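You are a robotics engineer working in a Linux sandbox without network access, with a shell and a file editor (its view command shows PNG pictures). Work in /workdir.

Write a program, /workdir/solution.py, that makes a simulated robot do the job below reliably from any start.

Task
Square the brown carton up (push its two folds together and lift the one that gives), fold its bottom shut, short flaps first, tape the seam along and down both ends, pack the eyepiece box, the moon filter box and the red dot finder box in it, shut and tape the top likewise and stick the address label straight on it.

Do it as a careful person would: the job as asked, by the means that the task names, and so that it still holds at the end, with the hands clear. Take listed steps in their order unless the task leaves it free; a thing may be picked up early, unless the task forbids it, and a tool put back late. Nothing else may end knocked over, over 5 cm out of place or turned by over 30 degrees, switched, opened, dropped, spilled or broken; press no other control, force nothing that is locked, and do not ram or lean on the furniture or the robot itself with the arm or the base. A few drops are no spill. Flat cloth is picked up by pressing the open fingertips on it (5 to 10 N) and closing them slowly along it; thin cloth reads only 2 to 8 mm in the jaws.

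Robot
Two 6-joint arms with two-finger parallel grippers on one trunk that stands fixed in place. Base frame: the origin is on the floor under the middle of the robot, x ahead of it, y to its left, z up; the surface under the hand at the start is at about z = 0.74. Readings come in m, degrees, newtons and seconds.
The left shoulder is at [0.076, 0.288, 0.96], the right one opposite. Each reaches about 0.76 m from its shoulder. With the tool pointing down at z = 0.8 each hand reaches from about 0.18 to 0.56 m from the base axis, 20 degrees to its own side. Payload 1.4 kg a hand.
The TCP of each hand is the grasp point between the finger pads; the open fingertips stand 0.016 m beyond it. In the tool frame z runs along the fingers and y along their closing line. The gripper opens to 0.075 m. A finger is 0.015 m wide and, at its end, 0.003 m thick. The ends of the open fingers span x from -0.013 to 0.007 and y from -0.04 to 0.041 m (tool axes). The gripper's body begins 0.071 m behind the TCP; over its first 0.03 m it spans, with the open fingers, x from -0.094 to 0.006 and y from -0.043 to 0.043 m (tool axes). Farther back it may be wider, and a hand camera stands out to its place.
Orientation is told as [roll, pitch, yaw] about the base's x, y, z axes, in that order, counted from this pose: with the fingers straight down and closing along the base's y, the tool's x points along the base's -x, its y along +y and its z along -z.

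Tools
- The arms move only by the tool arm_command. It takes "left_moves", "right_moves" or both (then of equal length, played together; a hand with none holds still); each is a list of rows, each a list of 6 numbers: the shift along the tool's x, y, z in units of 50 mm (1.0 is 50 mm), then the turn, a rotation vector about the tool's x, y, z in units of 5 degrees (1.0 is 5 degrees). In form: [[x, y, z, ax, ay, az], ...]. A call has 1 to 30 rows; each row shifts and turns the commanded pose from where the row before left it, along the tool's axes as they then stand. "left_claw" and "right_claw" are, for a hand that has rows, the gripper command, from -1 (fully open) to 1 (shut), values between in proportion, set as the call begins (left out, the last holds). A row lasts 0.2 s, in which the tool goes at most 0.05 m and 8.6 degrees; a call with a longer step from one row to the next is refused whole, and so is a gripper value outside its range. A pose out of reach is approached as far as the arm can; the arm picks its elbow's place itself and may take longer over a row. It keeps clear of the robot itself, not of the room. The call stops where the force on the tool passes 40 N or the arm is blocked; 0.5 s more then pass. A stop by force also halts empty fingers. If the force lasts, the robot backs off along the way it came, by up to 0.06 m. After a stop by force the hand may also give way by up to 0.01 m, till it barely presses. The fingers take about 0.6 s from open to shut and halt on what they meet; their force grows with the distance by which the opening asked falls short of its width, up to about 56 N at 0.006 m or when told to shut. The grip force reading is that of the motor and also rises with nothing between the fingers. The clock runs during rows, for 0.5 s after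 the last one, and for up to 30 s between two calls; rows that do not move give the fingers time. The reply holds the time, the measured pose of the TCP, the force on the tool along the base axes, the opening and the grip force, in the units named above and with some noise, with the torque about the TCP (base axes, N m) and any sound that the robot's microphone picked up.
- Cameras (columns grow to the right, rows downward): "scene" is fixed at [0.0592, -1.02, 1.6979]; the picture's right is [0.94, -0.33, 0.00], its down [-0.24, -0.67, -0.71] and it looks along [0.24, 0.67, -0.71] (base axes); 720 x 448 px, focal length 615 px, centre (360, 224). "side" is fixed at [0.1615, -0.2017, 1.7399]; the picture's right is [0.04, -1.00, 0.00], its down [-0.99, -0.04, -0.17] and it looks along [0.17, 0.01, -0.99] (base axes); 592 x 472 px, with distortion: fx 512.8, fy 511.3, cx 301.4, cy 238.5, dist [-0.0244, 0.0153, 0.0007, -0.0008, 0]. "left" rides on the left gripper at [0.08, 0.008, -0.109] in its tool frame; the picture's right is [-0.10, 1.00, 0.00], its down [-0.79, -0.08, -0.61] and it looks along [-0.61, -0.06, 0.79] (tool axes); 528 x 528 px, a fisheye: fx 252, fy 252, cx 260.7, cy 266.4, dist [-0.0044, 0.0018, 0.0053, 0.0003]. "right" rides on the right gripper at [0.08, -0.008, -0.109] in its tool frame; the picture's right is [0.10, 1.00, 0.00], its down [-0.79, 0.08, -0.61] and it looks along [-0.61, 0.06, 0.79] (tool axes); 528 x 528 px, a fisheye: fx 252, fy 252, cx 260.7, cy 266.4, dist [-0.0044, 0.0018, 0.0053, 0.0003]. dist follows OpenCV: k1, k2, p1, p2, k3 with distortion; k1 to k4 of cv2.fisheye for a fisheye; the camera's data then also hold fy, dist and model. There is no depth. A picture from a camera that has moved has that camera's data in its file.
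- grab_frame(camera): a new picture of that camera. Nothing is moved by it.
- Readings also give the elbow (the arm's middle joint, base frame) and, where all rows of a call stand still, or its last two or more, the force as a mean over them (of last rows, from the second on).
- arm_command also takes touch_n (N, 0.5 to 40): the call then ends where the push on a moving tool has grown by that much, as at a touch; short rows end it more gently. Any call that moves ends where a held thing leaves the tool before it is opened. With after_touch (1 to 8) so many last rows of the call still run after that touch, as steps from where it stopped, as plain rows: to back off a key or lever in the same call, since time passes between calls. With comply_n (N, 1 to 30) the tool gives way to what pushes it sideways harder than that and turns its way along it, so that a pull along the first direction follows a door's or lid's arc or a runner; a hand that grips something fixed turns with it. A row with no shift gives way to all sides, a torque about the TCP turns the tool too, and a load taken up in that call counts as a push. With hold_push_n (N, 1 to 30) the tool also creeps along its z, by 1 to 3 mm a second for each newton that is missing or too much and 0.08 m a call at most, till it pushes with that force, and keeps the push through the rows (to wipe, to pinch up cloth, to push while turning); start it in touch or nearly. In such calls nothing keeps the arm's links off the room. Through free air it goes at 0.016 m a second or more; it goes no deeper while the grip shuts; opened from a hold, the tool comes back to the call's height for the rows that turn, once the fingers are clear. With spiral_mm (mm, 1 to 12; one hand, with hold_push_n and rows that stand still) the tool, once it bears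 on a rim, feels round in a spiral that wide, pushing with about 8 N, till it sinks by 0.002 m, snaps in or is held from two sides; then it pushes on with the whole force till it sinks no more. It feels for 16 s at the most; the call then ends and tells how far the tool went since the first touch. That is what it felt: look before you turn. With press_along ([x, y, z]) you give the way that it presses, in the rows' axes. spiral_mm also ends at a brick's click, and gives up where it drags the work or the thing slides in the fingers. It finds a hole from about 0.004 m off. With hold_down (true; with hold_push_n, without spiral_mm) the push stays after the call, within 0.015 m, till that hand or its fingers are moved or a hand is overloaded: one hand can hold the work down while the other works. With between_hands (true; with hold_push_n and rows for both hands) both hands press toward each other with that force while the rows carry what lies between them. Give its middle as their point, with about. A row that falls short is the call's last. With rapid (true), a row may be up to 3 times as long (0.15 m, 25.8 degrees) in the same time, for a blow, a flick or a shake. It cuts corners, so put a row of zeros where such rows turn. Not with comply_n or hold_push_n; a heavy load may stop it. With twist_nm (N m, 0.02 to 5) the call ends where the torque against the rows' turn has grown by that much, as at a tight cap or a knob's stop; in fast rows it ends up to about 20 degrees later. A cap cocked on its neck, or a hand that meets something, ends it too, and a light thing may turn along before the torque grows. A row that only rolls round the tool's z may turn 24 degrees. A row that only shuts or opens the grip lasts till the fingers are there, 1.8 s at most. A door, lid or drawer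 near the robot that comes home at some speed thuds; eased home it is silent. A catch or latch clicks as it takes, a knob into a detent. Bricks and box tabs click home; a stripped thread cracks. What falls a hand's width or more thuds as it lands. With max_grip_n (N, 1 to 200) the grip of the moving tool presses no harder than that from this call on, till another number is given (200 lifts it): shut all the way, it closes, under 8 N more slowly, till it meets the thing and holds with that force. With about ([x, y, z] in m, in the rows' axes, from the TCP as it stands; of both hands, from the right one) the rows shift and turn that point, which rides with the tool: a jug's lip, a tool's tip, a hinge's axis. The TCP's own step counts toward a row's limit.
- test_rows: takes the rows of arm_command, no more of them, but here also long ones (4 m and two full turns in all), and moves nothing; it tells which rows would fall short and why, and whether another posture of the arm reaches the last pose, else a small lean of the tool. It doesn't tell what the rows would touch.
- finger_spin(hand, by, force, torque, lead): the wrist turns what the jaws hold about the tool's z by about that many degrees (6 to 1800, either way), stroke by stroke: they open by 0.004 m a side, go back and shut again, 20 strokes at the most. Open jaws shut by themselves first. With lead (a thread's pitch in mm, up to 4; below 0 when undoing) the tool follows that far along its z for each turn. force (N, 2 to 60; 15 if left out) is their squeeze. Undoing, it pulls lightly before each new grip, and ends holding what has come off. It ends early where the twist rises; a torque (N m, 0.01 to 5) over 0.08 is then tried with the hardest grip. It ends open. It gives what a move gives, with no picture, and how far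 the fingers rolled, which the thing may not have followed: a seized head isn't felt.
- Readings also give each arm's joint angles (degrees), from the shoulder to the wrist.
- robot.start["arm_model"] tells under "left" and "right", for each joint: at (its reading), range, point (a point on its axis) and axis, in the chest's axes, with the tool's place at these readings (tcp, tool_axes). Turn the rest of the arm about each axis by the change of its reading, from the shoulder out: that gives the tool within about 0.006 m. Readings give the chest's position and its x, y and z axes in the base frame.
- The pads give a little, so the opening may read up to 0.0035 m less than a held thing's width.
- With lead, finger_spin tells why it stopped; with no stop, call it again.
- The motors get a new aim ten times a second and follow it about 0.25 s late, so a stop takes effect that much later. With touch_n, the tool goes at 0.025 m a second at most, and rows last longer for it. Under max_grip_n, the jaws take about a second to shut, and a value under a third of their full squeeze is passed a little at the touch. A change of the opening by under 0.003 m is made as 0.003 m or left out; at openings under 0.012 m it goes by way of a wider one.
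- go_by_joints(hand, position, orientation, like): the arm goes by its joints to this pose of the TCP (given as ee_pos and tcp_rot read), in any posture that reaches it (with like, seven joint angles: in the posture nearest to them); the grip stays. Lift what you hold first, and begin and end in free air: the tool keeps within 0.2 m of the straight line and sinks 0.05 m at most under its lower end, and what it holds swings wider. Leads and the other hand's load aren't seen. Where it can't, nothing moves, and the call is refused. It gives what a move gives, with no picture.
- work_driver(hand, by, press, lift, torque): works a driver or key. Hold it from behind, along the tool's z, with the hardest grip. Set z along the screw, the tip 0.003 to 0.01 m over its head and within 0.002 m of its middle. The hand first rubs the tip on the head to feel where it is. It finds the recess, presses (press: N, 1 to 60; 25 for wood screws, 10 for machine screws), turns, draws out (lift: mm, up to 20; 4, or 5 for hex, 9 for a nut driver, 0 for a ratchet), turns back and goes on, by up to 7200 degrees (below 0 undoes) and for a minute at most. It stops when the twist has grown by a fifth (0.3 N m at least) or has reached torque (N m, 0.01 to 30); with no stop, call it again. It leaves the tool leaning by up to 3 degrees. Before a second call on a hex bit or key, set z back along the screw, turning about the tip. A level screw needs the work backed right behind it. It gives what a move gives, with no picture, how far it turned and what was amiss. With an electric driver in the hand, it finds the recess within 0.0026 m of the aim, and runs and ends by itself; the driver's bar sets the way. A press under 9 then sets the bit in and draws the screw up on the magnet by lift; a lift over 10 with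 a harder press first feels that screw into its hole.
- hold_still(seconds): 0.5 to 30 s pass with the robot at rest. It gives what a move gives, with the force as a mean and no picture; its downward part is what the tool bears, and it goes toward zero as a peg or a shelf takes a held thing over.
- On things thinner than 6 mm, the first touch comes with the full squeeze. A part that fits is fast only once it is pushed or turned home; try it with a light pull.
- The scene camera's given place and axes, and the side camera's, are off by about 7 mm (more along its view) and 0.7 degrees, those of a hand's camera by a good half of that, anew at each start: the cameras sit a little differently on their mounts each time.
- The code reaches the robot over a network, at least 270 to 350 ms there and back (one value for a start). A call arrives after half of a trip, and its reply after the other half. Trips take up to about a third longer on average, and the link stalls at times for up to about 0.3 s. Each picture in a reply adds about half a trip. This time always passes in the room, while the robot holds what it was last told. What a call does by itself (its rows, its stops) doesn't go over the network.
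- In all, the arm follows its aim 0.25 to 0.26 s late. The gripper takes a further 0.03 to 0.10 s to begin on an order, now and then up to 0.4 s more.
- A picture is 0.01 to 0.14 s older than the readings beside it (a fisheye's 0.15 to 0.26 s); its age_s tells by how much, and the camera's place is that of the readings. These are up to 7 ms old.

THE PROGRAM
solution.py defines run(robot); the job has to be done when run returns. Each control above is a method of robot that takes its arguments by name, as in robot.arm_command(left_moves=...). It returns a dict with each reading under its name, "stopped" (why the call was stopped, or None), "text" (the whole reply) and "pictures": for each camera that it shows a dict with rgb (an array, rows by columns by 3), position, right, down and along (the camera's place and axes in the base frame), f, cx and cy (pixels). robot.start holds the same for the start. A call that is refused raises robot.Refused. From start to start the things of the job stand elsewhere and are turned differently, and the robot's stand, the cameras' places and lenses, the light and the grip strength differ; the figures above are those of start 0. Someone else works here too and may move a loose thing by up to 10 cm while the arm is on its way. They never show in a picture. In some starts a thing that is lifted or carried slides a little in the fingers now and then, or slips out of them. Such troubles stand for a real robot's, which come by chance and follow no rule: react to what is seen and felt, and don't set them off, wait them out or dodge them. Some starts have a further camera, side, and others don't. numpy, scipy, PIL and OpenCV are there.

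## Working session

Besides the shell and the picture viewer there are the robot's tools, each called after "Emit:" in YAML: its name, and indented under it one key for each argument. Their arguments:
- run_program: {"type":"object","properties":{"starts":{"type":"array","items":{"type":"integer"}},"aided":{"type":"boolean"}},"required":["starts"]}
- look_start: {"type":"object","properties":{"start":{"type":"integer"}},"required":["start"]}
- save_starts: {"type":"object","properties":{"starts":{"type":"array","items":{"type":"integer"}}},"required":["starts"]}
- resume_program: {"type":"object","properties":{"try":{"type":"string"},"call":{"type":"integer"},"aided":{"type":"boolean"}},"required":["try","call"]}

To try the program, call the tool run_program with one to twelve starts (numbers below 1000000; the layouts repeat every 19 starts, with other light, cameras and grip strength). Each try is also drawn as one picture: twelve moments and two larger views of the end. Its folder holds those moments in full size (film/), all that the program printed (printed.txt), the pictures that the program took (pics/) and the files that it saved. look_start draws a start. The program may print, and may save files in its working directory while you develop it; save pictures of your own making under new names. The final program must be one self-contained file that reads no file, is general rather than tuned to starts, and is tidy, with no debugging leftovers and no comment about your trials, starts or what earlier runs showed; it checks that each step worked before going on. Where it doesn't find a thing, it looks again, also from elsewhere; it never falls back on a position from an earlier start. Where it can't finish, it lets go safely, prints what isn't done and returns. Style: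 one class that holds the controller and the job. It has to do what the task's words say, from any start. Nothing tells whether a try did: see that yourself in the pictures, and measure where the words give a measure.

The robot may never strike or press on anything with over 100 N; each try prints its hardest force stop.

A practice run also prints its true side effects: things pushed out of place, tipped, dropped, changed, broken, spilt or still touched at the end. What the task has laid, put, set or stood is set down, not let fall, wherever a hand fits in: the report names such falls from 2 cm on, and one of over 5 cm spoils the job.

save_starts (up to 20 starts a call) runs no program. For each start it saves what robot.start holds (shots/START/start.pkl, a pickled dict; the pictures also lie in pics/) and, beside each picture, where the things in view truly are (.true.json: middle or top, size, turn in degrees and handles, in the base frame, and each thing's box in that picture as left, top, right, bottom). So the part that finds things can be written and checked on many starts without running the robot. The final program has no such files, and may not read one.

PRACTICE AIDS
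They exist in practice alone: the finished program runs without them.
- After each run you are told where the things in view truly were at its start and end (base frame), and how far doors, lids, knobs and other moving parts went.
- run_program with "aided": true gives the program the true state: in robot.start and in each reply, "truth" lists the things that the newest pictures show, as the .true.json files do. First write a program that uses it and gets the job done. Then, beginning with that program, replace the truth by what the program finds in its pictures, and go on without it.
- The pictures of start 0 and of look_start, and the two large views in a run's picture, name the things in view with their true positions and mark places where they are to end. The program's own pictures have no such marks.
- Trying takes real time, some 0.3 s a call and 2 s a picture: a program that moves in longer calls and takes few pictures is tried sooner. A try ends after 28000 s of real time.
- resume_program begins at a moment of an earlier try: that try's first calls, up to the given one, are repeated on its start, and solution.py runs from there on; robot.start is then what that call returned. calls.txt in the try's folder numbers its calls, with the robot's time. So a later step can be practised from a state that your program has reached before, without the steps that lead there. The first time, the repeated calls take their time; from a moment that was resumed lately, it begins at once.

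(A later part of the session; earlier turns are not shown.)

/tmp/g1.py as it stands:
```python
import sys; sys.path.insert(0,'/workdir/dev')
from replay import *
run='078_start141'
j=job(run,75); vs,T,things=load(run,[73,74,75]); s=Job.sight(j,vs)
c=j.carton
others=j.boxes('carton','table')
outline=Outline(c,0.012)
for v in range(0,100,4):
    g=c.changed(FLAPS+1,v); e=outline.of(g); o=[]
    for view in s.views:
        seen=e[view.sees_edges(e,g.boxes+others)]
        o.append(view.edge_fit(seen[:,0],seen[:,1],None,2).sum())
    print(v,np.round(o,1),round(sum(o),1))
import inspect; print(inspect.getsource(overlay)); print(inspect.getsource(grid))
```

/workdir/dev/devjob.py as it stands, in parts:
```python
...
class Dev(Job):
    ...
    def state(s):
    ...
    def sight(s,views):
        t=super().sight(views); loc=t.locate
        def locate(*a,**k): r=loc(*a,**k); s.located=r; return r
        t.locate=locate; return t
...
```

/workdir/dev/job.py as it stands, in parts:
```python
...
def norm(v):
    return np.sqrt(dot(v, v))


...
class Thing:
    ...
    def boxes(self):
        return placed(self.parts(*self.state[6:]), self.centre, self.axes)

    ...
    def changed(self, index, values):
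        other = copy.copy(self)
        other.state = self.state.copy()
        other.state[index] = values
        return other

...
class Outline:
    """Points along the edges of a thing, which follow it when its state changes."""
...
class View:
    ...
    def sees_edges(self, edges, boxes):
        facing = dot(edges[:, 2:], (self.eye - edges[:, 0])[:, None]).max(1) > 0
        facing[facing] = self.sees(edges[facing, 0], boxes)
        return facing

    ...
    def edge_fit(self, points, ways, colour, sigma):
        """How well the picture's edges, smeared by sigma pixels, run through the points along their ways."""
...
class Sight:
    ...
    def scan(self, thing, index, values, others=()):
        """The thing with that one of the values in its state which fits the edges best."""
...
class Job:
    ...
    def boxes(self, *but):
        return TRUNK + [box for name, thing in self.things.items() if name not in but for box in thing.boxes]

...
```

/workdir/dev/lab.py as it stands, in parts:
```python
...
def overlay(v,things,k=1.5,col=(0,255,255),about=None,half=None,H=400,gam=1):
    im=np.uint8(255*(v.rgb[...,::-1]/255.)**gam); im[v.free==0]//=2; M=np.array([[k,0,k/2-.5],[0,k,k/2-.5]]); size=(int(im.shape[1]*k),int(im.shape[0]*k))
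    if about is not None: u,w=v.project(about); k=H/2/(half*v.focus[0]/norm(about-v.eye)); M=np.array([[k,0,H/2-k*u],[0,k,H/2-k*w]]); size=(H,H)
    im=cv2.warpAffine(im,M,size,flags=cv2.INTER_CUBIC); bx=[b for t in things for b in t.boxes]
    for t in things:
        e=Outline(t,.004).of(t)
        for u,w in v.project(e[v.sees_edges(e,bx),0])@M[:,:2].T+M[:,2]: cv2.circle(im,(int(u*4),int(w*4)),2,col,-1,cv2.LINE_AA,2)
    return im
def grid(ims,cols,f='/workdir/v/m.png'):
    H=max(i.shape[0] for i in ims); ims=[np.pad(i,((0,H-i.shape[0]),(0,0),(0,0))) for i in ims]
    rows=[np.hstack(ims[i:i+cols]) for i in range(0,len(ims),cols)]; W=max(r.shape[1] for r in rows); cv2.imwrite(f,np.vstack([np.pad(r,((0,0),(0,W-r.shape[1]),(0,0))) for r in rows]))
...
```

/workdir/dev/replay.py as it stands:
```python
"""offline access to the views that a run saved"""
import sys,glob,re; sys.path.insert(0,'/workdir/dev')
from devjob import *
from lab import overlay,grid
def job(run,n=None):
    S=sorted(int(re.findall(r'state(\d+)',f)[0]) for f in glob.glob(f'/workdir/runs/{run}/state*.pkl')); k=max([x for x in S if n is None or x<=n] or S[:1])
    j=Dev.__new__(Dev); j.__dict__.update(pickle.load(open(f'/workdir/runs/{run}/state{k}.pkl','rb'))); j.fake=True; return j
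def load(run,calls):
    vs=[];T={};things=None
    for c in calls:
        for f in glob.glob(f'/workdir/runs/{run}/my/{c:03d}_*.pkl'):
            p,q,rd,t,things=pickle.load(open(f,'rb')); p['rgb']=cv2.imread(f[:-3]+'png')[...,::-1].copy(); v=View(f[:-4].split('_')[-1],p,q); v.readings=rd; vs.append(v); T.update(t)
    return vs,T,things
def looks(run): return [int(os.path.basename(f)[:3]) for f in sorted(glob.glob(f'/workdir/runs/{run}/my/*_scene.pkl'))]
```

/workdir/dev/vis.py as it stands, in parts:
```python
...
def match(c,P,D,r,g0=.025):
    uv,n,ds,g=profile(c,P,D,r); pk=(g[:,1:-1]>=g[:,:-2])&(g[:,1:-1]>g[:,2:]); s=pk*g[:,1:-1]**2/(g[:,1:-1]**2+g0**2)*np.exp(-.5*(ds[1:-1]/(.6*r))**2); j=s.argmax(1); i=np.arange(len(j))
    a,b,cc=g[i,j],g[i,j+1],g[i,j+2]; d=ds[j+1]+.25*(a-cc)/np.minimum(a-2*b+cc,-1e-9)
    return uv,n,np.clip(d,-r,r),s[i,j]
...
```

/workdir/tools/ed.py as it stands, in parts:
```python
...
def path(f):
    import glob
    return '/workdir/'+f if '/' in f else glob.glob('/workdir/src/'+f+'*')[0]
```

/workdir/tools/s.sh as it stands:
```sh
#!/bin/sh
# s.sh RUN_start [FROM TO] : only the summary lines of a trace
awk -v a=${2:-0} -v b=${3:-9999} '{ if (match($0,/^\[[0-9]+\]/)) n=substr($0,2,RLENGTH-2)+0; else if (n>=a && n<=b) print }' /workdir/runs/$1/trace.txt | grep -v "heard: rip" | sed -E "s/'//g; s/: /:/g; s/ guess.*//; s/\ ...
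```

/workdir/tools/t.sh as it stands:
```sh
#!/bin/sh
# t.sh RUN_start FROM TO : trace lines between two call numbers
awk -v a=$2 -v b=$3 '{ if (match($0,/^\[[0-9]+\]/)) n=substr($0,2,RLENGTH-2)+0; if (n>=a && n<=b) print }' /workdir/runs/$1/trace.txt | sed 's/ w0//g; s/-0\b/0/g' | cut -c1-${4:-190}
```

```bash
cd /workdir && cat >> /tmp/g1.py <<'E'
c2=c.changed(FLAPS+1,56)
ims=[overlay(v,[],about=c.centre+.07*Z,half=.17,H=450,gam=.7) for v in s.views]+[overlay(v,[c2],about=c.centre+.07*Z,half=.17,H=450,gam=.7) for v in s.views]
grid(ims,3)
E
python /tmp/g1.py >/dev/null
```

```text
(no output)
```

View /workdir/v/m.png

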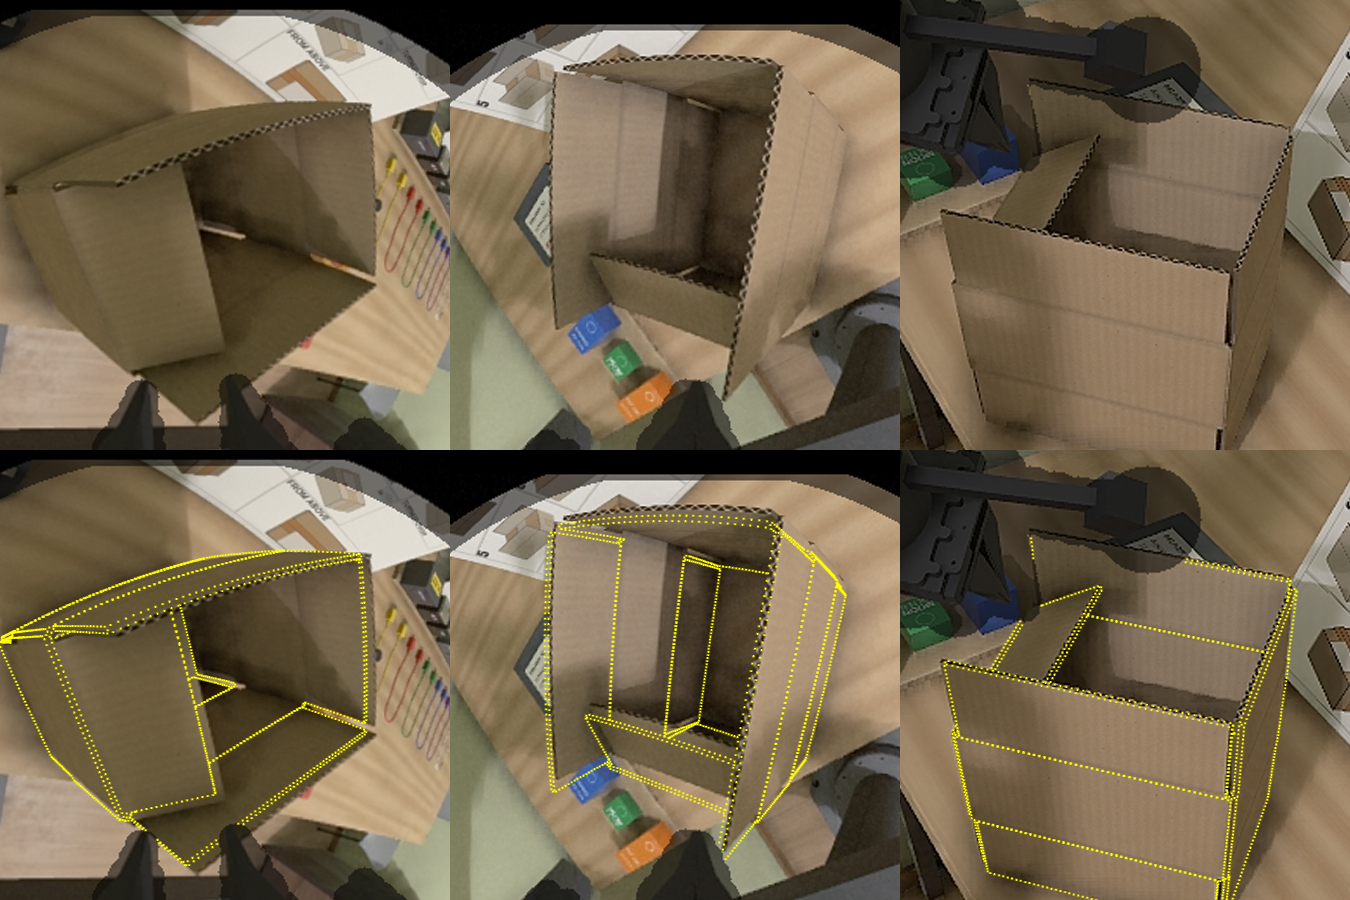

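```bash
cd /workdir && df -h . | tail -1 && for d in runs/*/; do n=$(ls $d/my/*_scene.pkl 2>/dev/null | wc -l); [ $n -gt 0 ] && echo -n "$(basename $d):$n "; done; echo; grep -h "track" runs/078_start129/trace.txt | head -12 | cut -c1-150
```

```text
/dev/vda        252G   11G   71G  13% /
050_start4:4 051_start18:4 051_start4:9 051_start7:10 052_start18:11 052_start4:12 052_start7:11 053_start4:12 053_start7:10 054_start4:2 055_start4:3 056_start4:3 057_start4:1 058_start4:5 059_start4:5 060_start4:8 061_start4:3 063_start4:11 064_start4:9 065_start4:14 066_start4:20 067_start12:26 067_start17:7 067_start2:40 067_start5:26 067_start8:26 068_start12:49 068_start17:34 068_start2:30 068_start5:31 068_start8:29 071_start1:17 071_start17:31 071_start2:13 071_start5:66 071_start7:27 071_start8:32 072_start0:44 072_start1:17 072_start17:62 072_start2:58 072_start7:68 072_start8:12 073_start1:4 074_start0:50 074_start1:81 074_start12:48 074_start2:50 074_start7:61 074_start8:54 075_start115:6 075_start117:49 075_start118:75 075_start119:48 075_start120:9 075_start121:33 075_start123:48 075_start124:53 076_start125:8 076_start127:68 076_start128:10 076_start129:39 076_start130:53 076_start132:53 077_start125:54 077_start127:47 077_start128:10 077_start129:57 077_start134:78 077_start140:51 078_start127:31 078_start128:23 078_start129:63 078_start133:56 078_start135:24 078_start136:33 078_start137:50 078_start138:53 078_start139:61 078_start141:48 078_start142:48 078_start143:29 
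  track 42 sc56 at 287,-248,746 y-91 err -9,-1,-0 y-1.0 W2/2 fl 0,0,0,0 {} guess -1,-2,0 y-0
  track 50 sc60 at 348,-240,746 y-96 err -6,1,-0 y-0.2 W2/2 fl 0,0,0,0 {} guess -2,-0,0 y4
  track 62 sc56 at 346,-287,807 y-95 err -6,2,-1 y-0.5 W57/58 fl 0,0,0,0 {} guess 5,-4,-6 y1
  track 72 sc55 at 353,-238,818 y-96 err -5,4,-0 y-0.8 W84/88 fl 0,0,0,0 {} guess 3,11,-0 y-0
  track 86 sc57,23 at 389,-193,866 y125 err -3,3,0 y0.1 W87/87 fl 1,-0,-1,0 {} guess 9,2,0 y0
  track 103 sc58 at 388,-193,866 y125 err -3,2,0 y0.1 W88/87 fl 0,58,-2,-0 {'lB': 59} guess -0,1,0 y0
  track 119 sc61 at 389,-187,866 y127 err -4,0,0 y-0.4 W87/87 fl -1,57,-2,50 {'lB': 59, 'rB': 51} guess 1,6,0 y1
  track 138 sc58 at 388,-187,866 y126 err -5,-1,0 y-1.0 W88/88 fl -3,91,-2,86 {'lB': 93, 'rB': 88} guess -1,-0,0 y-1
  track 155 sc57 at 388,-181,866 y126 err -3,2,0 y-0.5 W87/87 fl -1,94,-2,93 {'lB': 98, 'rB': 98} guess -0,6,0 y0
  track 172 sc58 at 386,-187,866 y126 err -5,-2,0 y-0.3 W88/87 fl 50,98,1,90 {'lB': 93, 'bB': 51, 'rB': 90} guess -2,-6,0 y-1
  track 187 sc66 at 392,-182,866 y126 err -4,-1,0 y-0.1 W88/87 fl 50,93,50,90 {'lB': 93, 'fB': 50, 'bB': 50, 'rB': 90} guess 6,5,0 y0
  track 252 sc57 at 393,-187,866 y130 err -7,-4,0 y-0.7 W88/87 fl 90,90,79,90 {'lB': 93, 'fB': 90, 'bB': 90, 'rB': 90} guess 2,-5,0 y4
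```

```bash
cd /workdir && cat > dev/flapset.py <<'E'
import sys; sys.path.insert(0,'/workdir/dev')
from replay import *
def cases(runs):
    out=[]
    for run in runs:
        L=open(f'/workdir/runs/{run}/trace.txt').read().split('\n'); bend=None; prev=None
        for l in L:
            m=re.match(r'  (\d+) (\w+) ',l)
            if m: bend=int(m[1]) if m[2]=='bend' else None
            if 'let go' in l: bend=None
            m=re.match(r'  track (\d+) ',l)
            if m:
                n=int(m[1])
                if bend is not None:
                    first=min(k for k in looks(run) if k>bend)
                    out.append((run,bend,first))
                bend=None
    return out
def get(run,bend,n):
    j=job(run,bend); before=j.carton; vs,T,things=load(run,[n-2,n-1,n]); j.things=things; g=j.carton
    flaps=[f for f in range(4) if abs(g.state[FLAPS+f]-before.state[FLAPS+f])>1e-6]
    truth={}
    for f in range(4):
        c=g.boxes[f].centre+.07*Z; C=[(norm(vec(*t['centre'])-c),t['now']) for k,t in T.items() if 'flap' in k and 'centre' in t]
        if C and min(C)[0]<.06: truth[f]=min(C)[1]
    rest=g.state[FLAPS+flaps[0]] if flaps else 0; start=np.mean([before.state[FLAPS+f] for f in flaps]) if flaps else 0
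    return j,vs,g,flaps,np.arange(rest+5,min(start,rest-20)-4,-4),truth,T
if __name__=='__main__':
    runs=sorted(os.path.basename(d) for d in glob.glob('/workdir/runs/07[4-8]_*') if os.path.exists(d+'/trace.txt'))
    C=cases(runs); pickle.dump(C,open('/tmp/flapcases.pkl','wb')); print(len(C))
    for c in C[::25]:
        j,vs,g,flaps,vals,truth,T=get(*c); print(c,len(vs),flaps,vals[[0,-1]].round(),truth)
E
python dev/flapset.py
```

```text
Traceback (most recent call last):
  File "/workdir/dev/flapset.py", line 30, in <module>
    C=cases(runs); pickle.dump(C,open('/tmp/flapcases.pkl','wb')); print(len(C))
  File "/workdir/dev/flapset.py", line 15, in cases
    first=min(k for k in looks(run) if k>bend)
ValueError: min() iterable argument is empty
```

```bash
cd /workdir && python - <<'E'
import re
p='dev/flapset.py'; s=open(p).read()
s=s.replace("""                    first=min(k for k in looks(run) if k>bend)
                    out.append((run,bend,first))""","""                    first=[k for k in looks(run) if k>bend]
                    if first: out.append((run,bend,first[0]))""")
open(p,'w').write(s)
E
python dev/flapset.py
```

```text
306
('074_start0', 59, 75) 3 [1] [59. -1.] {0: 1.1, 1: 53.1, 2: -1.5, 3: 1.5}
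('074_start12', 362, 378) 3 [3] [56.  0.] {0: 1.3, 1: 55.9, 2: 1.2, 3: 49.5}
('074_start8', 133, 148) 3 [2] [56. -0.] {0: 50.4, 1: 88.4, 2: 48.7, 3: 96.8}
('075_start118', 636, 653) 3 [1, 3] [100.  48.] {0: -0.6, 1: 86.8, 2: 0.3, 3: 89.6}
('075_start123', 359, 375) 3 [1] [57. -3.] {0: -1.5, 1: 55.3, 2: 1.2, 3: 1.4}
('076_start127', 225, 249) 3 [1, 3] [81. 45.] {0: -1.3, 1: 73.7, 2: -1.4, 3: 77.2}
('077_start125', 77, 94) 3 [3] [55. -1.] {0: -0.2, 1: 58.7, 2: -1.5, 3: 49.9}
('077_start129', 125, 144) 3 [1, 3] [98. 50.] {0: -1.4, 1: 99.5, 2: -1.5, 3: 100.0}
('077_start140', 151, 170) 3 [2] [54. -2.] {0: 50.4, 1: 94.7, 2: 47.0, 3: 88.6}
('078_start129', 452, 471) 3 [1, 3] [98. 50.] {0: 0.4, 1: 92.4, 2: 0.3, 3: 86.8}
('078_start137', 78, 96) 3 [3] [57.  1.] {0: -1.3, 1: 55.7, 2: -1.5, 3: 53.7}
('078_start139', 138, 160) 3 [0] [58. -2.] {0: 30.8, 1: 91.4, 2: 1.0}
('078_start142', 418, 434) 3 [2] [55. -1.] {0: 49.2, 1: 89.9, 2: 48.3, 3: 88.7}
```

```bash
cd /workdir && cat > /tmp/g2.py <<'E'
import sys; sys.path.insert(0,'/workdir/dev')
from flapset import *
part=int(sys.argv[1]); C=pickle.load(open('/tmp/flapcases.pkl','rb'))[part::2]
def curve(sight,thing,index,values,others,sigma=2,own=False):
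    outline=Outline(thing,0.012); o=[]
    for v in values:
        g=thing.changed(index,v); e=outline.of(g); t=0
        if own: e=e[outline.owner==index-FLAPS+4]
        for view in sight.views:
            seen=e[view.sees_edges(e,g.boxes+others)]; t+=view.edge_fit(seen[:,0],seen[:,1],None,sigma).sum()
        o.append(t)
    return np.array(o)
R=[]
for c in C:
    try: j,vs,g,flaps,vals,truth,T=get(*c)
    except Exception as e: continue
    if len(vs)<3 or not flaps or not len(vals) or any(f not in truth for f in flaps): continue
    s=Job.sight(j,vs); others=j.boxes('carton','table'); spread=np.r_[ON_TABLE,0,0,5,[3]*8]
    c0,sc=s.locate([g],(0.035,0.035,10),spread,others,2)
    r={'case':c,'flaps':flaps,'true':[truth[f] for f in flaps],'guess':g.state[FLAPS+flaps[0]],'sc':sc,'located':[c0.state[FLAPS+f] for f in flaps]}
    a=c0
    for f in flaps: a=s.scan(a,FLAPS+f,vals,others)
    (a,),(sa,)=s.fit([a],[spread],others); r['A']=[a.state[FLAPS+f] for f in flaps]
    k=copy.copy(s); (b,),_=k.fit([c0],[spread],others,reaches=(3,2),keep=True)
    wide=np.arange(112,-12,-2.5); r['curves']=[curve(k,b,FLAPS+f,wide,others) for f in flaps]; r['own']=[curve(k,b,FLAPS+f,wide,others,own=True) for f in flaps];  r['vals']=vals
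    for f in flaps: b=k.scan(b,FLAPS+f,vals,others)
    (b,),(sb,)=s.fit([b],[spread],others); r['B']=[b.state[FLAPS+f] for f in flaps]
    R.append(r); pickle.dump(R,open(f'/tmp/flap{part}.pkl','wb'))
E
export OMP_NUM_THREADS=1 OPENBLAS_NUM_THREADS=1; (python /tmp/g2.py 0 > /tmp/o0 2>&1 &) ; (python /tmp/g2.py 1 > /tmp/o1 2>&1 &); tools/s.sh 078_start143 150 200; tools/t.sh 078_start143 160 190
```

```text
 find 154 gun sc56 at 451,-493,769 y-0 err -9,-3,0 y-0.2
 154 park l0.4/t18a180c-164
 155 take r1.1/t0a-180c180
 stayed True 160 gun sc61 at 451,-493,769 y-0 err -9,-3,0 y-0.2 aim -12,-6 y-1
 164 put rinf/t0a-136c-180
 find 174 gun sc60 at 428,-460,769 y65 err -8,-2,0 y0.3
 174 park l0.0/t18a180c-164
 175 take r2.3/t10a-180c-0
 stayed True 181 gun sc70 at 428,-460,769 y65 err -8,-2,0 y0.3 aim -5,-7 y-1
 185 lay_ta r1.2/t10a178c-0 l0.9/t30a133c133
 > heard:thud
 > stopped in row 17 (right hand):the held thing left the tool; the commanded pose is now the measured one
 let go at 186
 track 193 sc43,53 at 360,-122,866 y134 err -6,-2,0 y-0.5 W88/88 fl 50,93,50,88 {fB:50, lB:94, bB:50, rB:89}
[161] 310 take |l 329,259,1028 e3,-4,-1 F0,0,1 |r 354,-516,775 e3,-1,6 F0,1,1 w56 
[162] 311 close_ |l 329,259,1028 e3,-4,-1 F0,-1,0 |r 354,-516,762 e4,0,6 F0,1,1 w56 
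[163] 313 grip |l 329,259,1028 e3,-4,-1 F1,-1,1 |r 353,-516,761 e3,-1,5 F1,0,2 w22 held -21,11,-1 hd -22,10,-1 
[164] 315 take |l 329,259,1028 e3,-4,-1 F0,1,0 |r 351,-515,822 e-15,7,-19 F-1,1,-5 w22 held -20,10,3 hd -19,9,2 G=455,-490,824,0,1
  164 put rinf/t0a-136c-180
[165] 318 travel |l 328,259,1028 e2,-4,-2 F2,0,0 |r 399,-559,826 e-8,-2,-5 F0,0,-4 w22 held -19,-7,0 hd -19,-7,0 G=433,-461,832,66,1 yello=727,-680,747,-90,90
[166] 319 close_ |l 328,259,1028 e2,-4,-2 F0,0,1 |r 399,-559,826 e-8,-2,-6 F-1,1,-4 w22 held -19,-7,0 hd -19,-8,0 
[167] 320 close_ |l 328,259,1028 e2,-4,-2 F1,0,2 |r 402,-559,825 e-9,-2,-4 F-2,1,-4 w22 held -19,-8,1 hd -18,-8,0 G=436,-461,830,66,1
[168] 322 put |l 328,259,1028 e2,-4,-2 F0,0,1 |r 401,-558,773 e-5,-5,-2 F0,0,-3 w22 held -18,-9,-1 hd -18,-9,-1 G=436,-461,779,66,1
[169] 323 set_do |l 328,259,1028 e2,-4,-2 F1,-1,2 |r 400,-556,760 e1,-4,13 F-3,-1,5 w22 held -20,-8,-3 hd -19,-9,-3 G=436,-458,769,65,0
[170] 325 grip |l 328,259,1028 e2,-4,-2 F1,0,1 |r 400,-556,757 e1,-4,11 F0,0,1 w56 
[171] 327 set_do |l 328,259,1028 e2,-4,-2 F2,-1,0 |r 398,-555,818 e-6,1,-7 F1,0,0 w56 
[172] 329 travel |l 328,259,1028 e2,-3,-2 F1,0,0 |r 401,-421,934 e-3,0,-2 F1,-2,1 w56 
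  find 174 gun sc60 at 428,-460,769 y65 err -8,-2,0 y0.3
  174 park l0.0/t18a180c-164
[175] 331 travel |l 329,259,1029 e-2,-3,-2 F-1,1,-1 |r 401,-421,934 e-3,0,-2 F1,-1,0 w56 
  175 take r2.3/t10a-180c0
[176] 336 travel |l 329,258,1029 e-1,-3,-2 F-1,0,1 |r 424,-514,827 e-2,3,4 F-3,3,0 w56 yello=727,-616,747,-90,90
[177] 337 close_ |l 329,259,1029 e-1,-3,-2 F-1,1,-1 |r 425,-514,827 e-2,2,4 F-1,0,0 w56 
[178] 339 close_ |l 329,259,1029 e-1,-3,-2 F0,0,0 |r 422,-512,822 e1,0,5 F0,0,1 w56 
[179] 340 close_ |l 329,259,1029 e-1,-3,-2 F-1,0,-2 |r 422,-513,825 e-1,1,3 F-1,1,0 w56 
  stayed True 181 gun sc70 at 428,-460,769 y65 err -8,-2,0 y0.3 aim -5,-7 y-1
[182] 342 take |l 329,259,1029 e-1,-3,-1 F-2,0,-1 |r 418,-521,778 e2,-1,9 F-1,1,0 w56 yello=727,-680,747,-90,90
[183] 344 close_ |l 329,259,1029 e-1,-3,-1 F-1,0,-2 |r 417,-521,766 e2,-2,8 F0,1,1 w56 
[184] 346 grip |l 329,259,1029 e-1,-3,-1 F-1,0,-1 |r 417,-521,764 e1,-1,7 F-2,0,1 w22 held 13,10,1 hd 14,12,1 
[185] 348 take |l 330,259,1030 e-1,-3,-1 F-1,0,-1 |r 418,-519,821 e-8,-4,-22 F1,0,-4 w22 held 10,11,5 hd 10,11,4 G=438,-460,821,65,1 yello=727,-616,747,-90,90
  185 lay_ta r1.2/t10a178c0 l0.9/t30a133c133
[186] 353 travel |l 395,10,1033 e43,129,26 F0,0,0 w72 |r 524,-386,1241 e-15,-75,82 F0,0,0 C=310,-173,866,-45,90
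     > heard: thud
     > stopped in row 17 (right hand): the held thing left the tool; the commanded pose is now the measured one
  let go at 186
[187] 355 let_go |l 386,14,1085 e-1,0,1 F-2,3,-2 w72 |r 506,-392,1280 e-1,4,2 F0,0,-2 w56 
[188] 358 travel |l 380,-66,1087 e2,5,2 F0,0,0 w72 |r 311,-206,1089 e3,0,1 F2,0,1 w56 
  track 193 sc43,53 at 360,-122,866 y134 err -6,-2,0 y0.5 W88/88 fl 50,93,50,88 {'fB': 50, 'lB': 94, 'bB': 50, 'rB': 89} guess -34,43,0 y1
```

```bash
cd /workdir && ls runs/078_start143 runs/078_start143/film; cat runs/078_start143/printed.txt | head -40; tools/s.sh 078_start143 186 400; sed -n 184,188p runs/078_start143/calls.txt | cut -c1-300; cat src/d_planning.py
```

```text
runs/078_start143:
calls.txt
film
film.png
log.pkl
my
pics
printed.txt
solution.py
state113.pkl
state130.pkl
state151.pkl
state154.pkl
state16.pkl
state174.pkl
state193.pkl
state205.pkl
state206.pkl
state214.pkl
state226.pkl
state227.pkl
state23.pkl
state235.pkl
state247.pkl
state253.pkl
state259.pkl
state35.pkl
state45.pkl
state60.pkl
state77.pkl
state95.pkl
trace.txt

runs/078_start143/film:
00_0s.png
01_51s.png
02_85s.png
03_142s.png
04_187s.png
05_250s.png
06_308s.png
07_368s.png
08_422s.png
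09_454s.png
10_485s.png
11_500s.png
Trying to tape the bottom: the gun slipped out of the fingers.
   at 186
Trying to tape the bottom: the gun was lost from sight.
   at 205
Trying to tape the bottom: no free way was found for the hands.
   at 206
Trying to tape the bottom: the gun was lost from sight.
   at 226
Trying to tape the bottom: no free way was found for the hands.
   at 227
Trying to tape the bottom: there is no place where the hands can get at the work.
   at 248
UNFIN no look 256 face
Trying to tape the bottom: there is no place where the hands can get at the work.
   at 260
UNFINISHED 5 tape the bottom
stage 4 calls 261 cpu 114 wall 756
 > heard:thud
 > stopped in row 17 (right hand):the held thing left the tool; the commanded pose is now the measured one
 let go at 186
 track 193 sc43,53 at 360,-122,866 y134 err -6,-2,0 y-0.5 W88/88 fl 50,93,50,88 {fB:50, lB:94, bB:50, rB:89}
 find 205 gun sc30 at 519,-386,769 y65 err -132,14,-21 y-21.7
 let go at 205
 track 206 sc at 360,-122,866 y134 err -6,-2,0 y-0.5 W88/88 fl 50,93,50,88 {fB:50, lB:94, bB:50, rB:89}
 let go at 206
 track 214 sc61 at 361,-116,866 y135 err -5,4,0 y-0.2 W88/88 fl 50,92,50,88 {fB:50, lB:94, bB:50, rB:89}
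 find 226 gun sc28 at 519,-386,769 y65 err -132,14,-21 y-21.7
 let go at 226
 track 227 sc at 361,-116,866 y135 err -5,4,0 y-0.2 W88/88 fl 50,92,50,88 {fB:50, lB:94, bB:50, rB:89}
 let go at 227
 track 235 sc61 at 362,-118,866 y135 err -4,2,0 y-0.2 W88/88 fl 50,93,51,90 {fB:50, lB:94, bB:50, rB:89}
 find 247 gun sc31 at 644,-414,769 y76 err -7,-14,-21 y-11.2
 247 park l2.5/t45a-129c126
 let go at 248
 track 253 sc55 at 360,-122,866 y135 err -6,-2,0 y-0.5 W88/88 fl 50,94,51,90 {fB:50, lB:94, bB:50, rB:89}
UNFIN no look 256 face
 find 259 gun sc31 at 649,-388,769 y76 err -2,12,-21 y-10.6
 259 park l0.5/t18a180c-164
 let go at 260
UNFINISHED 5 tape the bottom
184 345.7 s arm_command
185 348.1 s arm_command
186 353.2 s arm_command
187 354.6 s arm_command
188 358.5 s arm_command


# ---------------------------------------------------------------- planning

ZERO = np.zeros(3)
JOINT_TRAVEL = vec(0.45, 0.4, 0.3, 0.33, 0.33, 0.3)
FEASIBLE = 30
GRIPPER = 68  # So many of an arm's spheres are the gripper, which the robot keeps wide of its trunk.

# The point to be at. With a way, the fingertips lead along it; work holds the boxes of the thing being worked on.
Step = namedtuple("Step", "point way force twist work", defaults=(None, ZERO, np.eye(3), ()))


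def orientations(step, spins):
    """Orientations of the tool, evenly spread between straight down and level."""
    return np.concatenate([turn(heading(azimuth), lean) @ turn(Z, np.arange(0, 360, 360 / spins)) @ TOOL_DOWN
                           for lean in np.arange(0, 89, step)
                           for azimuth in np.linspace(0, 360, max(1, int(360 * sin(lean) / step)), endpoint=False)])


ANY = orientations(9, 24)
ANY_LEAN = np.degrees(np.arccos(np.minimum(-ANY[:, 2, 2], 1)))


def apart(axes, other):
    """The angle between orientations."""
    return np.degrees(np.arccos(np.clip(((axes * other).sum((-1, -2)) - 1) / 2, -1, 1)))


def clearance(spheres, boxes):
    """The gap from each of an arm's spheres to the boxes. The last eight, above the elbow, can only meet the other arm."""
    centres, radii = spheres
    gaps = distance(centres, boxes) - radii
    gaps[..., -8:] = 1
    return gaps


def between_spheres(own, other):
    """For each of the own spheres the gap to the nearest of the others."""
    (a, own_radii), (b, other_radii) = own, other
    a, b = np.float32(a), np.float32(b)
    gaps = b @ np.swapaxes(-2 * a, -1, -2)
    gaps += dot(a, a)[..., None, :]
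    gaps += dot(b, b)[..., None]
    np.sqrt(np.abs(gaps, out=gaps), out=gaps)
    gaps -= np.float32(other_radii)[:, None]
    return gaps.min(-2) - own_radii


def forearm(spheres):
    """The spheres of the forearm and the elbow, which the robot keeps clear of its other arm even in commanded poses."""
    return spheres[0][..., -17:-8, :], spheres[1][-17:-8]


class Hand:
    """A hand with its opening and what it holds: a thing, given in the tool's frame, of some weight."""

    def __init__(self, name, calibration, width=0.0, held=None, weight=0.0):
        self.name, self.calibration, self.width, self.held, self.weight = name, calibration, width, held, weight
        self.tool = hand_spheres(name, width)
        if held:
            self.tool = np.vstack([self.tool, np.insert(held.points, 3, 0.002, 1)])

    def set(self, width, held=None, weight=0.0):
        return Hand(self.name, self.calibration, width, held, weight)

    def spheres(self, joints):
        return arm_spheres(self.name, joints, self.tool)

    def order(self, joints):
        """The readings to ask for, so that the joints truly stand so under the load."""
        if self.held:
            arm = forward(self.name, joints)
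            joints = joints + levers(arm, arm.tcp + arm.axes @ self.held.centre) @ Z * self.weight / JOINT_STIFFNESS
        return joints - self.calibration.offsets(self.name)


class Reach:
    """A hand that is to pass through steps, in one of the orientations offered, with a point of its tool."""

    def __init__(self, hand, steps, offered, dislike=0, at=ZERO, berth=0.012):
        self.hand, self.steps, self.offered, self.at, self.berth = hand, steps, offered, at, berth
        self.dislike = dislike + np.zeros(len(offered))
        self.axes, self.bias, self.cost = offered[0] if len(offered) == 1 else None, ZERO, np.inf

    def prefer(self, joints):
        """Prefers the orientations in which the first step is a short way from these joint angles."""
        way = norm((self.joints(self.steps[0], self.offered)[0] - joints) * JOINT_TRAVEL)
        self.dislike = self.dislike + np.nan_to_num(way / 0.6) ** 2

    def shun(self, failed):
        """Dislikes the orientations near those of reaches in which this hand has failed."""
        for reach in failed:
            if reach.hand.name == self.hand.name and reach.axes is not None:
                self.dislike = self.dislike + 6 * np.exp(-(apart(self.offered, reach.axes) / 25) ** 2)

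    def move_with(self, thing, moved):
        """Shifts and turns the steps along with a thing."""
        twist = moved.axes @ thing.axes.T
        self.steps = [step._replace(point=moved.centre + twist @ (step.point - thing.centre), twist=twist @ step.twist)
                      for step in self.steps]

    def working_point(self, step, axes):
        return axes @ self.at if step.way is None else fingertip(axes, step.way, self.hand.width)

    def joints(self, step, axes=None):
        """The joint angles at the step, and those from which the soft joints give way to them under its force."""
        axes, point = step.twist @ (self.axes if axes is None else axes), step.point + self.bias
        joints = inverse(self.hand.name, point - self.working_point(step, axes), axes)
        return joints, joints + levers(forward(self.hand.name, joints), point) @ step.force / JOINT_STIFFNESS

    def strain(self):
        """What each orientation costs by dislike, by nearness to the joints' limits and by giving way."""
        cost, fit = np.full(len(self.offered), np.inf), np.flatnonzero(self.dislike < FEASIBLE)
        room, lag = np.full(len(fit), 90.0), np.zeros(len(fit))
        for step in self.steps:
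            joints, pushing = self.joints(step, self.offered[fit])
            order = self.hand.order(pushing)
            room = np.minimum(room, np.minimum(leeway(self.hand.order(joints)), leeway(order) + 3))
            lag = np.maximum(lag, norm(forward(self.hand.name, order).tcp - forward(self.hand.name, joints).tcp))
            fit, room, lag = fit[room > 4], room[room > 4], lag[room > 4]
        cost[fit] = self.dislike[fit] + (np.maximum(18 - room, 0) / 6) ** 2 + (np.maximum(lag - 0.085, 0) / 0.022) ** 2
        return cost

    def postures(self, step, axes):
        """The arm's spheres at the step as it truly stands and as it is commanded."""
        joints, pushing = self.joints(step, axes)
        return self.hand.spheres(joints), self.hand.spheres(self.hand.order(pushing))

    def crowding(self, index, axes, boxes, others):
        """By how much the hand comes too near to the boxes, the work and the other arm at a step, for each orientation."""
        step = self.steps[min(index, len(self.steps) - 1)]
        spheres, commanded = self.postures(step, axes)
        berth = np.clip(0.13 * norm(spheres[0] - step.point) - 0.003, -0.003, self.berth)
        berth[..., -17:] = np.minimum(berth[..., -17:], 0.012)
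        lacks = [berth - clearance(spheres, boxes + list(step.work)), 0.024 - clearance(commanded, TRUNK)[..., :GRIPPER]]
        for other, other_commanded in (places[min(index, len(places) - 1)] for places in others):
            lacks += [self.berth - between_spheres(spheres, other), 0.012 - between_spheres(forearm(commanded), other_commanded),
                      0.012 - between_spheres(commanded, forearm(other_commanded))]
        return np.hstack(lacks).max(1, initial=0)

    def choose(self, strain, boxes, others):
        """The least cost and its orientation. Those that can no longer win are dropped step by step."""
        order, best = np.argsort(strain), (FEASIBLE, None)
        for chunk in np.split(order, [8, 40, *range(168, len(order), 256)]):
            cost = strain[chunk]
            for index in reversed(range(max(len(places) for places in [self.steps] + others))):
                chunk, cost = chunk[cost < best[0] - 0.05], cost[cost < best[0] - 0.05]
                if not len(chunk):
                    break
                cost = np.maximum(cost, strain[chunk] + (self.crowding(index, self.offered[chunk], boxes, others) / 0.003) ** 2)
            else:
                best = min(best, (cost.min(), self.offered[chunk[cost.argmin()]]), key=lambda pair: pair[0])
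        return best


def plan(reaches, boxes, parked=()):
    """Gives each reach its orientation and returns the cost, which is infinite if they cannot be done."""
    strains, least = {reach: reach.strain() for reach in reaches}, np.inf
    for order in itertools.permutations(reaches):
        others, choices = [[(spheres, spheres)] for spheres in parked], {}
        for reach in order:
            cost, axes = reach.choose(strains[reach], boxes, others)
            if axes is None:
                break
            choices[reach] = cost, axes
            others.append([reach.postures(step, axes) for step in reach.steps])
        if not choices:
            break
        if len(choices) == len(reaches) and sum(cost for cost, _ in choices.values()) < least:
            least = sum(cost for cost, _ in choices.values())
            for reach in reaches:
                reach.cost, reach.axes = choices[reach]
    return least


def resampled(path, count):
    lengths = np.r_[0, np.cumsum(norm(np.diff(path, axis=0) * JOINT_TRAVEL) + 1e-9)]
    return np.transpose([np.interp(np.linspace(0, lengths[-1], count), lengths, joint) for joint in np.transpose(path)])


def route(hand, start, goal, boxes, other, berth, detour):
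    """Joint angles that lead the hand through free air from start to goal, or None."""
    def gaps(joints):
        spheres = hand.spheres(joints)
        return spheres[0], np.minimum(clearance(spheres, boxes), between_spheres(spheres, other))

    def free(joints):
        centres, gap = gaps(joints)
        needed = np.min([0.1 * norm(centres - place) + room - 0.004 for place, room in ends], 0)
        return (gap > np.minimum(needed, berth)).all(-1)

    ends, nodes, chance = [gaps(start), gaps(goal)], [], np.random.default_rng(0)
    for arm in (forward(hand.name, start), forward(hand.name, goal)):
        for back, up in ((0.04, 0), (0.09, 0), (0, 0.05), (0, 0.11), (0, 0.18), (0.05, 0.05), (0.07, 0.12)):
            nodes.append(inverse(hand.name, arm.tcp - back * arm.axes[:, 2] + up * Z, arm.axes))
    high = [nodes[3], nodes[10], start, goal, inverse(hand.name, vec(0.3, 0.3 * SIDE[hand.name], 1.05), TOOL_DOWN)]
    high = np.array([node for node in high if np.isfinite(node).all()])
    scatter = chance.dirichlet(np.full(len(high), 0.5), 240) @ high + chance.normal(0, detour, (240, 6))
    nodes = np.vstack([nodes, scatter])
    nodes = nodes[leeway(hand.order(nodes)) > 3]
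    nodes = np.vstack([start, goal, nodes[free(nodes)][:int(300 * detour)]])
    lengths, checked = norm((nodes[:, None] - nodes) * JOINT_TRAVEL) + 0.03, set()
    while len(checked) < 2000 * detour:
        before, path = dijkstra(lengths, indices=1, return_predecessors=True)[1], [0]
        if before[0] < 0:
            break
        while path[-1] != 1:
            path.append(before[path[-1]])
        for edge in zip(path, path[1:]):
            if edge not in checked:
                checked.add(edge)
                if not free(np.linspace(*nodes[list(edge)], int(lengths[edge] / 0.018) + 2)).all():
                    lengths[edge] = lengths[edge[::-1]] = np.inf
                    break
        else:
            return nodes[path]
    return None
```

```bash
cd /workdir && python - <<'E'
import cv2,numpy as np
a=[cv2.imread('runs/078_start143/my/'+f) for f in ('174_scene.png','193_scene.png')]
import glob; print(sorted(glob.glob('runs/078_start143/my/2[45]*png')))
b=cv2.imread(sorted(glob.glob('runs/078_start143/my/24*right.png'))[-1]); b=cv2.resize(b,(448,448))
cv2.imwrite('v/m.png',np.hstack([a[0],a[1],b]))
E
grep -h "left the tool" runs/07*/trace.txt | wc -l; for f in runs/07*/trace.txt; do grep -B3 "left the tool" $f | grep "^\[" | cut -c1-210 | sed "s#^#$(dirname $f | cut -c6-) #"; done
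```

```text
['runs/078_start143/my/241_left.png', 'runs/078_start143/my/242_right.png', 'runs/078_start143/my/243_scene.png', 'runs/078_start143/my/245_left.png', 'runs/078_start143/my/246_right.png', 'runs/078_start143/my/247_scene.png', 'runs/078_start143/my/251_left.png', 'runs/078_start143/my/252_right.png', 'runs/078_start143/my/253_scene.png', 'runs/078_start143/my/255_right.png', 'runs/078_start143/my/256_scene.png', 'runs/078_start143/my/257_left.png', 'runs/078_start143/my/258_right.png', 'runs/078_start143/my/259_scene.png']
12
071_start1 [151] 277 bend |l 511,-166,982 e96,19,68 F0,1,-1 w30 |r 396,-261,941 e-35,-25,-25 F0,0,1 w0 C=400,-247,866,-56,90 fB=1 bB=6
071_start1 [153] 281 bend |l 509,-163,981 e-21,-17,-34 F-1,2,-1 w30 |r 397,-261,942 e11,9,-28 F0,0,-1 w0 
071_start2 [67] 160 bend |l 368,-104,931 e-2,0,18 F-1,2,6 w30 |r 484,-229,931 e3,0,-3 F3,-1,0 w0 C=373,-183,866,-20,90 lB=-2 W=48
071_start2 [67]   est 99 eff -1.0 bias -7,12,-3
071_start2 [69] 162 bend |l 362,-95,942 e7,-15,-65 F-0,-0,-2 w30 |r 484,-227,932 e-6,15,-22 F2,-0,1 w0 C=370,-183,867,-22,90 W=53
074_start1 [177] 328 bend |l 482,-187,976 e98,12,60 F2,0,-1 w30 |r 368,-258,936 e-21,-7,-18 F-1,0,0 w0 C=384,-258,866,-58,90 fB=2 bB=20
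074_start1 [179] 332 bend |l 484,-185,977 e-21,-22,-36 F0,0,0 w30 |r 367,-259,935 e10,12,-26 F0,-0,1 w0 
075_start118 [294] 799 let_go |l 329,-69,1027 e2,1,-8 F-1,1,-2 w46 |r 432,-223,1127 e-5,-3,-42 F1,1,-3 w21 held -22,-5,91 hd 16,-1,31 G=496,-185,1060,51,120
075_start118 [295] 804 travel |l 329,-69,1027 e2,0,-7 F0,0,-1 w46 |r 446,-496,837 e4,-1,4 F1,-1,0 w0 held -28,66,72 hd -25,77,69 C=342,-193,866,-52,90 G=505,-473,769,81,0
075_start124 [159] 355 bend |l 454,-96,918 e56,33,-10 F9,4,0 w0 |r 348,-184,989 e-2,-33,-11 F-5,-6,4 w31 C=347,-206,866,-45,90 bT=0
075_start124 [159]   est 11 eff 5.0 bias -11,-9,4
075_start124 [161] 360 bend |l 458,-93,916 e-21,-20,-21 F-1,2,0 w0 |r 345,-192,990 e11,20,-34 F-1,0,2 w30 fB=10
076_start127 [97] 344 bend |l 377,-122,979 e-32,27,5 F-9,10,6 w31 |r 507,-270,952 e30,-33,-5 F2,-4,0 w0 lB=24
076_start127 [97]   est 16 eff 5.0 bias 1,-6,3
076_start127 [99] 347 bend |l 368,-114,986 e12,-12,-37 F-1,2,0 w29 |r 513,-279,947 e-10,15,-21 F-1,0,-1 w0 C=379,-231,866,-45,90 rB=2 lB=11
076_start127 [537] 1176 settle |l 444,251,799 e1,3,5 F-3,2,0 w56 |r 330,-401,1031 e0,1,-3 F1,0,-0 w0 
076_start127 [538] 1178 grip |l 445,251,799 e2,3,5 F-2,0,-0 w44 |r 330,-401,1031 e0,1,-3 F-0,1,-1 w0 held 17,1,4 eyepi=448,249,771,-150,0
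076_start127 [540] 1181 take |l 442,251,852 e-2,4,-10 F-1,0,-0 w8 |r 330,-401,1031 e0,1,-3 F-0,0,-0 w0 held 7,-2,56 eyepi=440,250,771,-151,0
077_start127 [303] 636 take |l 387,223,838 e-3,2,-8 F-0,-0,-2 w44 |r 329,-402,1027 e-2,-1,-2 F-1,-0,0 w0 held 0,-1,1 moon =394,212,819,-148,1
077_start127 [304] 639 travel |l 452,108,942 e26,224,-49 F0,0,0 w0 |r 329,-402,1027 e-2,-1,-2 F-0,-1,-0 w0 held 26,-56,155 moon =430,119,765,137,90
078_start127 [341] 672 close_ |l 320,198,792 e2,-2,6 F2,-0,-0 w51 |r 329,-402,1028 e-2,-2,-2 F-2,0,-1 w0 
078_start127 [342] 674 grip |l 321,198,792 e2,-2,6 F0,0,3 w40 |r 329,-402,1028 e-2,-2,-2 F-1,0,-0 w0 held 1,-2,-0 
078_start127 [343] 677 take |l 323,197,854 e-3,0,-2 F0,1,0 w0 |r 329,-403,1028 e-2,-2,-1 F-1,0,-1 w0 held 15,-3,62 red d=328,186,769,-147,0
078_start136 [371] 714 close_ |l 313,184,780 e-3,2,3 F-1,1,0 w57 |r 329,-399,1028 e-1,2,-3 F-1,-0,-0 w0 
078_start136 [372] 716 grip |l 315,183,780 e-1,2,3 F-2,1,3 w44 |r 329,-399,1028 e-1,2,-3 F-1,0,-2 w0 held 3,1,1 
078_start136 [373] 719 take |l 314,184,841 e-3,1,-3 F1,0,-1 w15 |r 329,-400,1028 e-1,2,-3 F-2,0,-1 w0 held -9,1,61 moon =322,186,761,93,0
078_start141 [428] 878 close_ |l 352,-65,1004 e-1,-0,-5 F2,-1,0 w72 |r 558,-253,1061 e-4,-3,-13 F-0,0,-0 w22 held 157,-33,4 hd 172,-107,27 C=324,-138,866,-47,90 G=562,-283,849,142,79
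078_start141 [429] 879 close_ |l 353,-64,1004 e-4,-0,-9 F2,-2,1 w72 |r 559,-254,1067 e9,-0,-7 F2,-0,-0 w0 C=320,-134,866,-47,90
078_start143 [186] 353 travel |l 395,10,1033 e43,129,26 F-0,0,0 w72 |r 524,-386,1241 e-15,-75,82 F0,-0,0 w0 C=310,-173,866,-45,90
```

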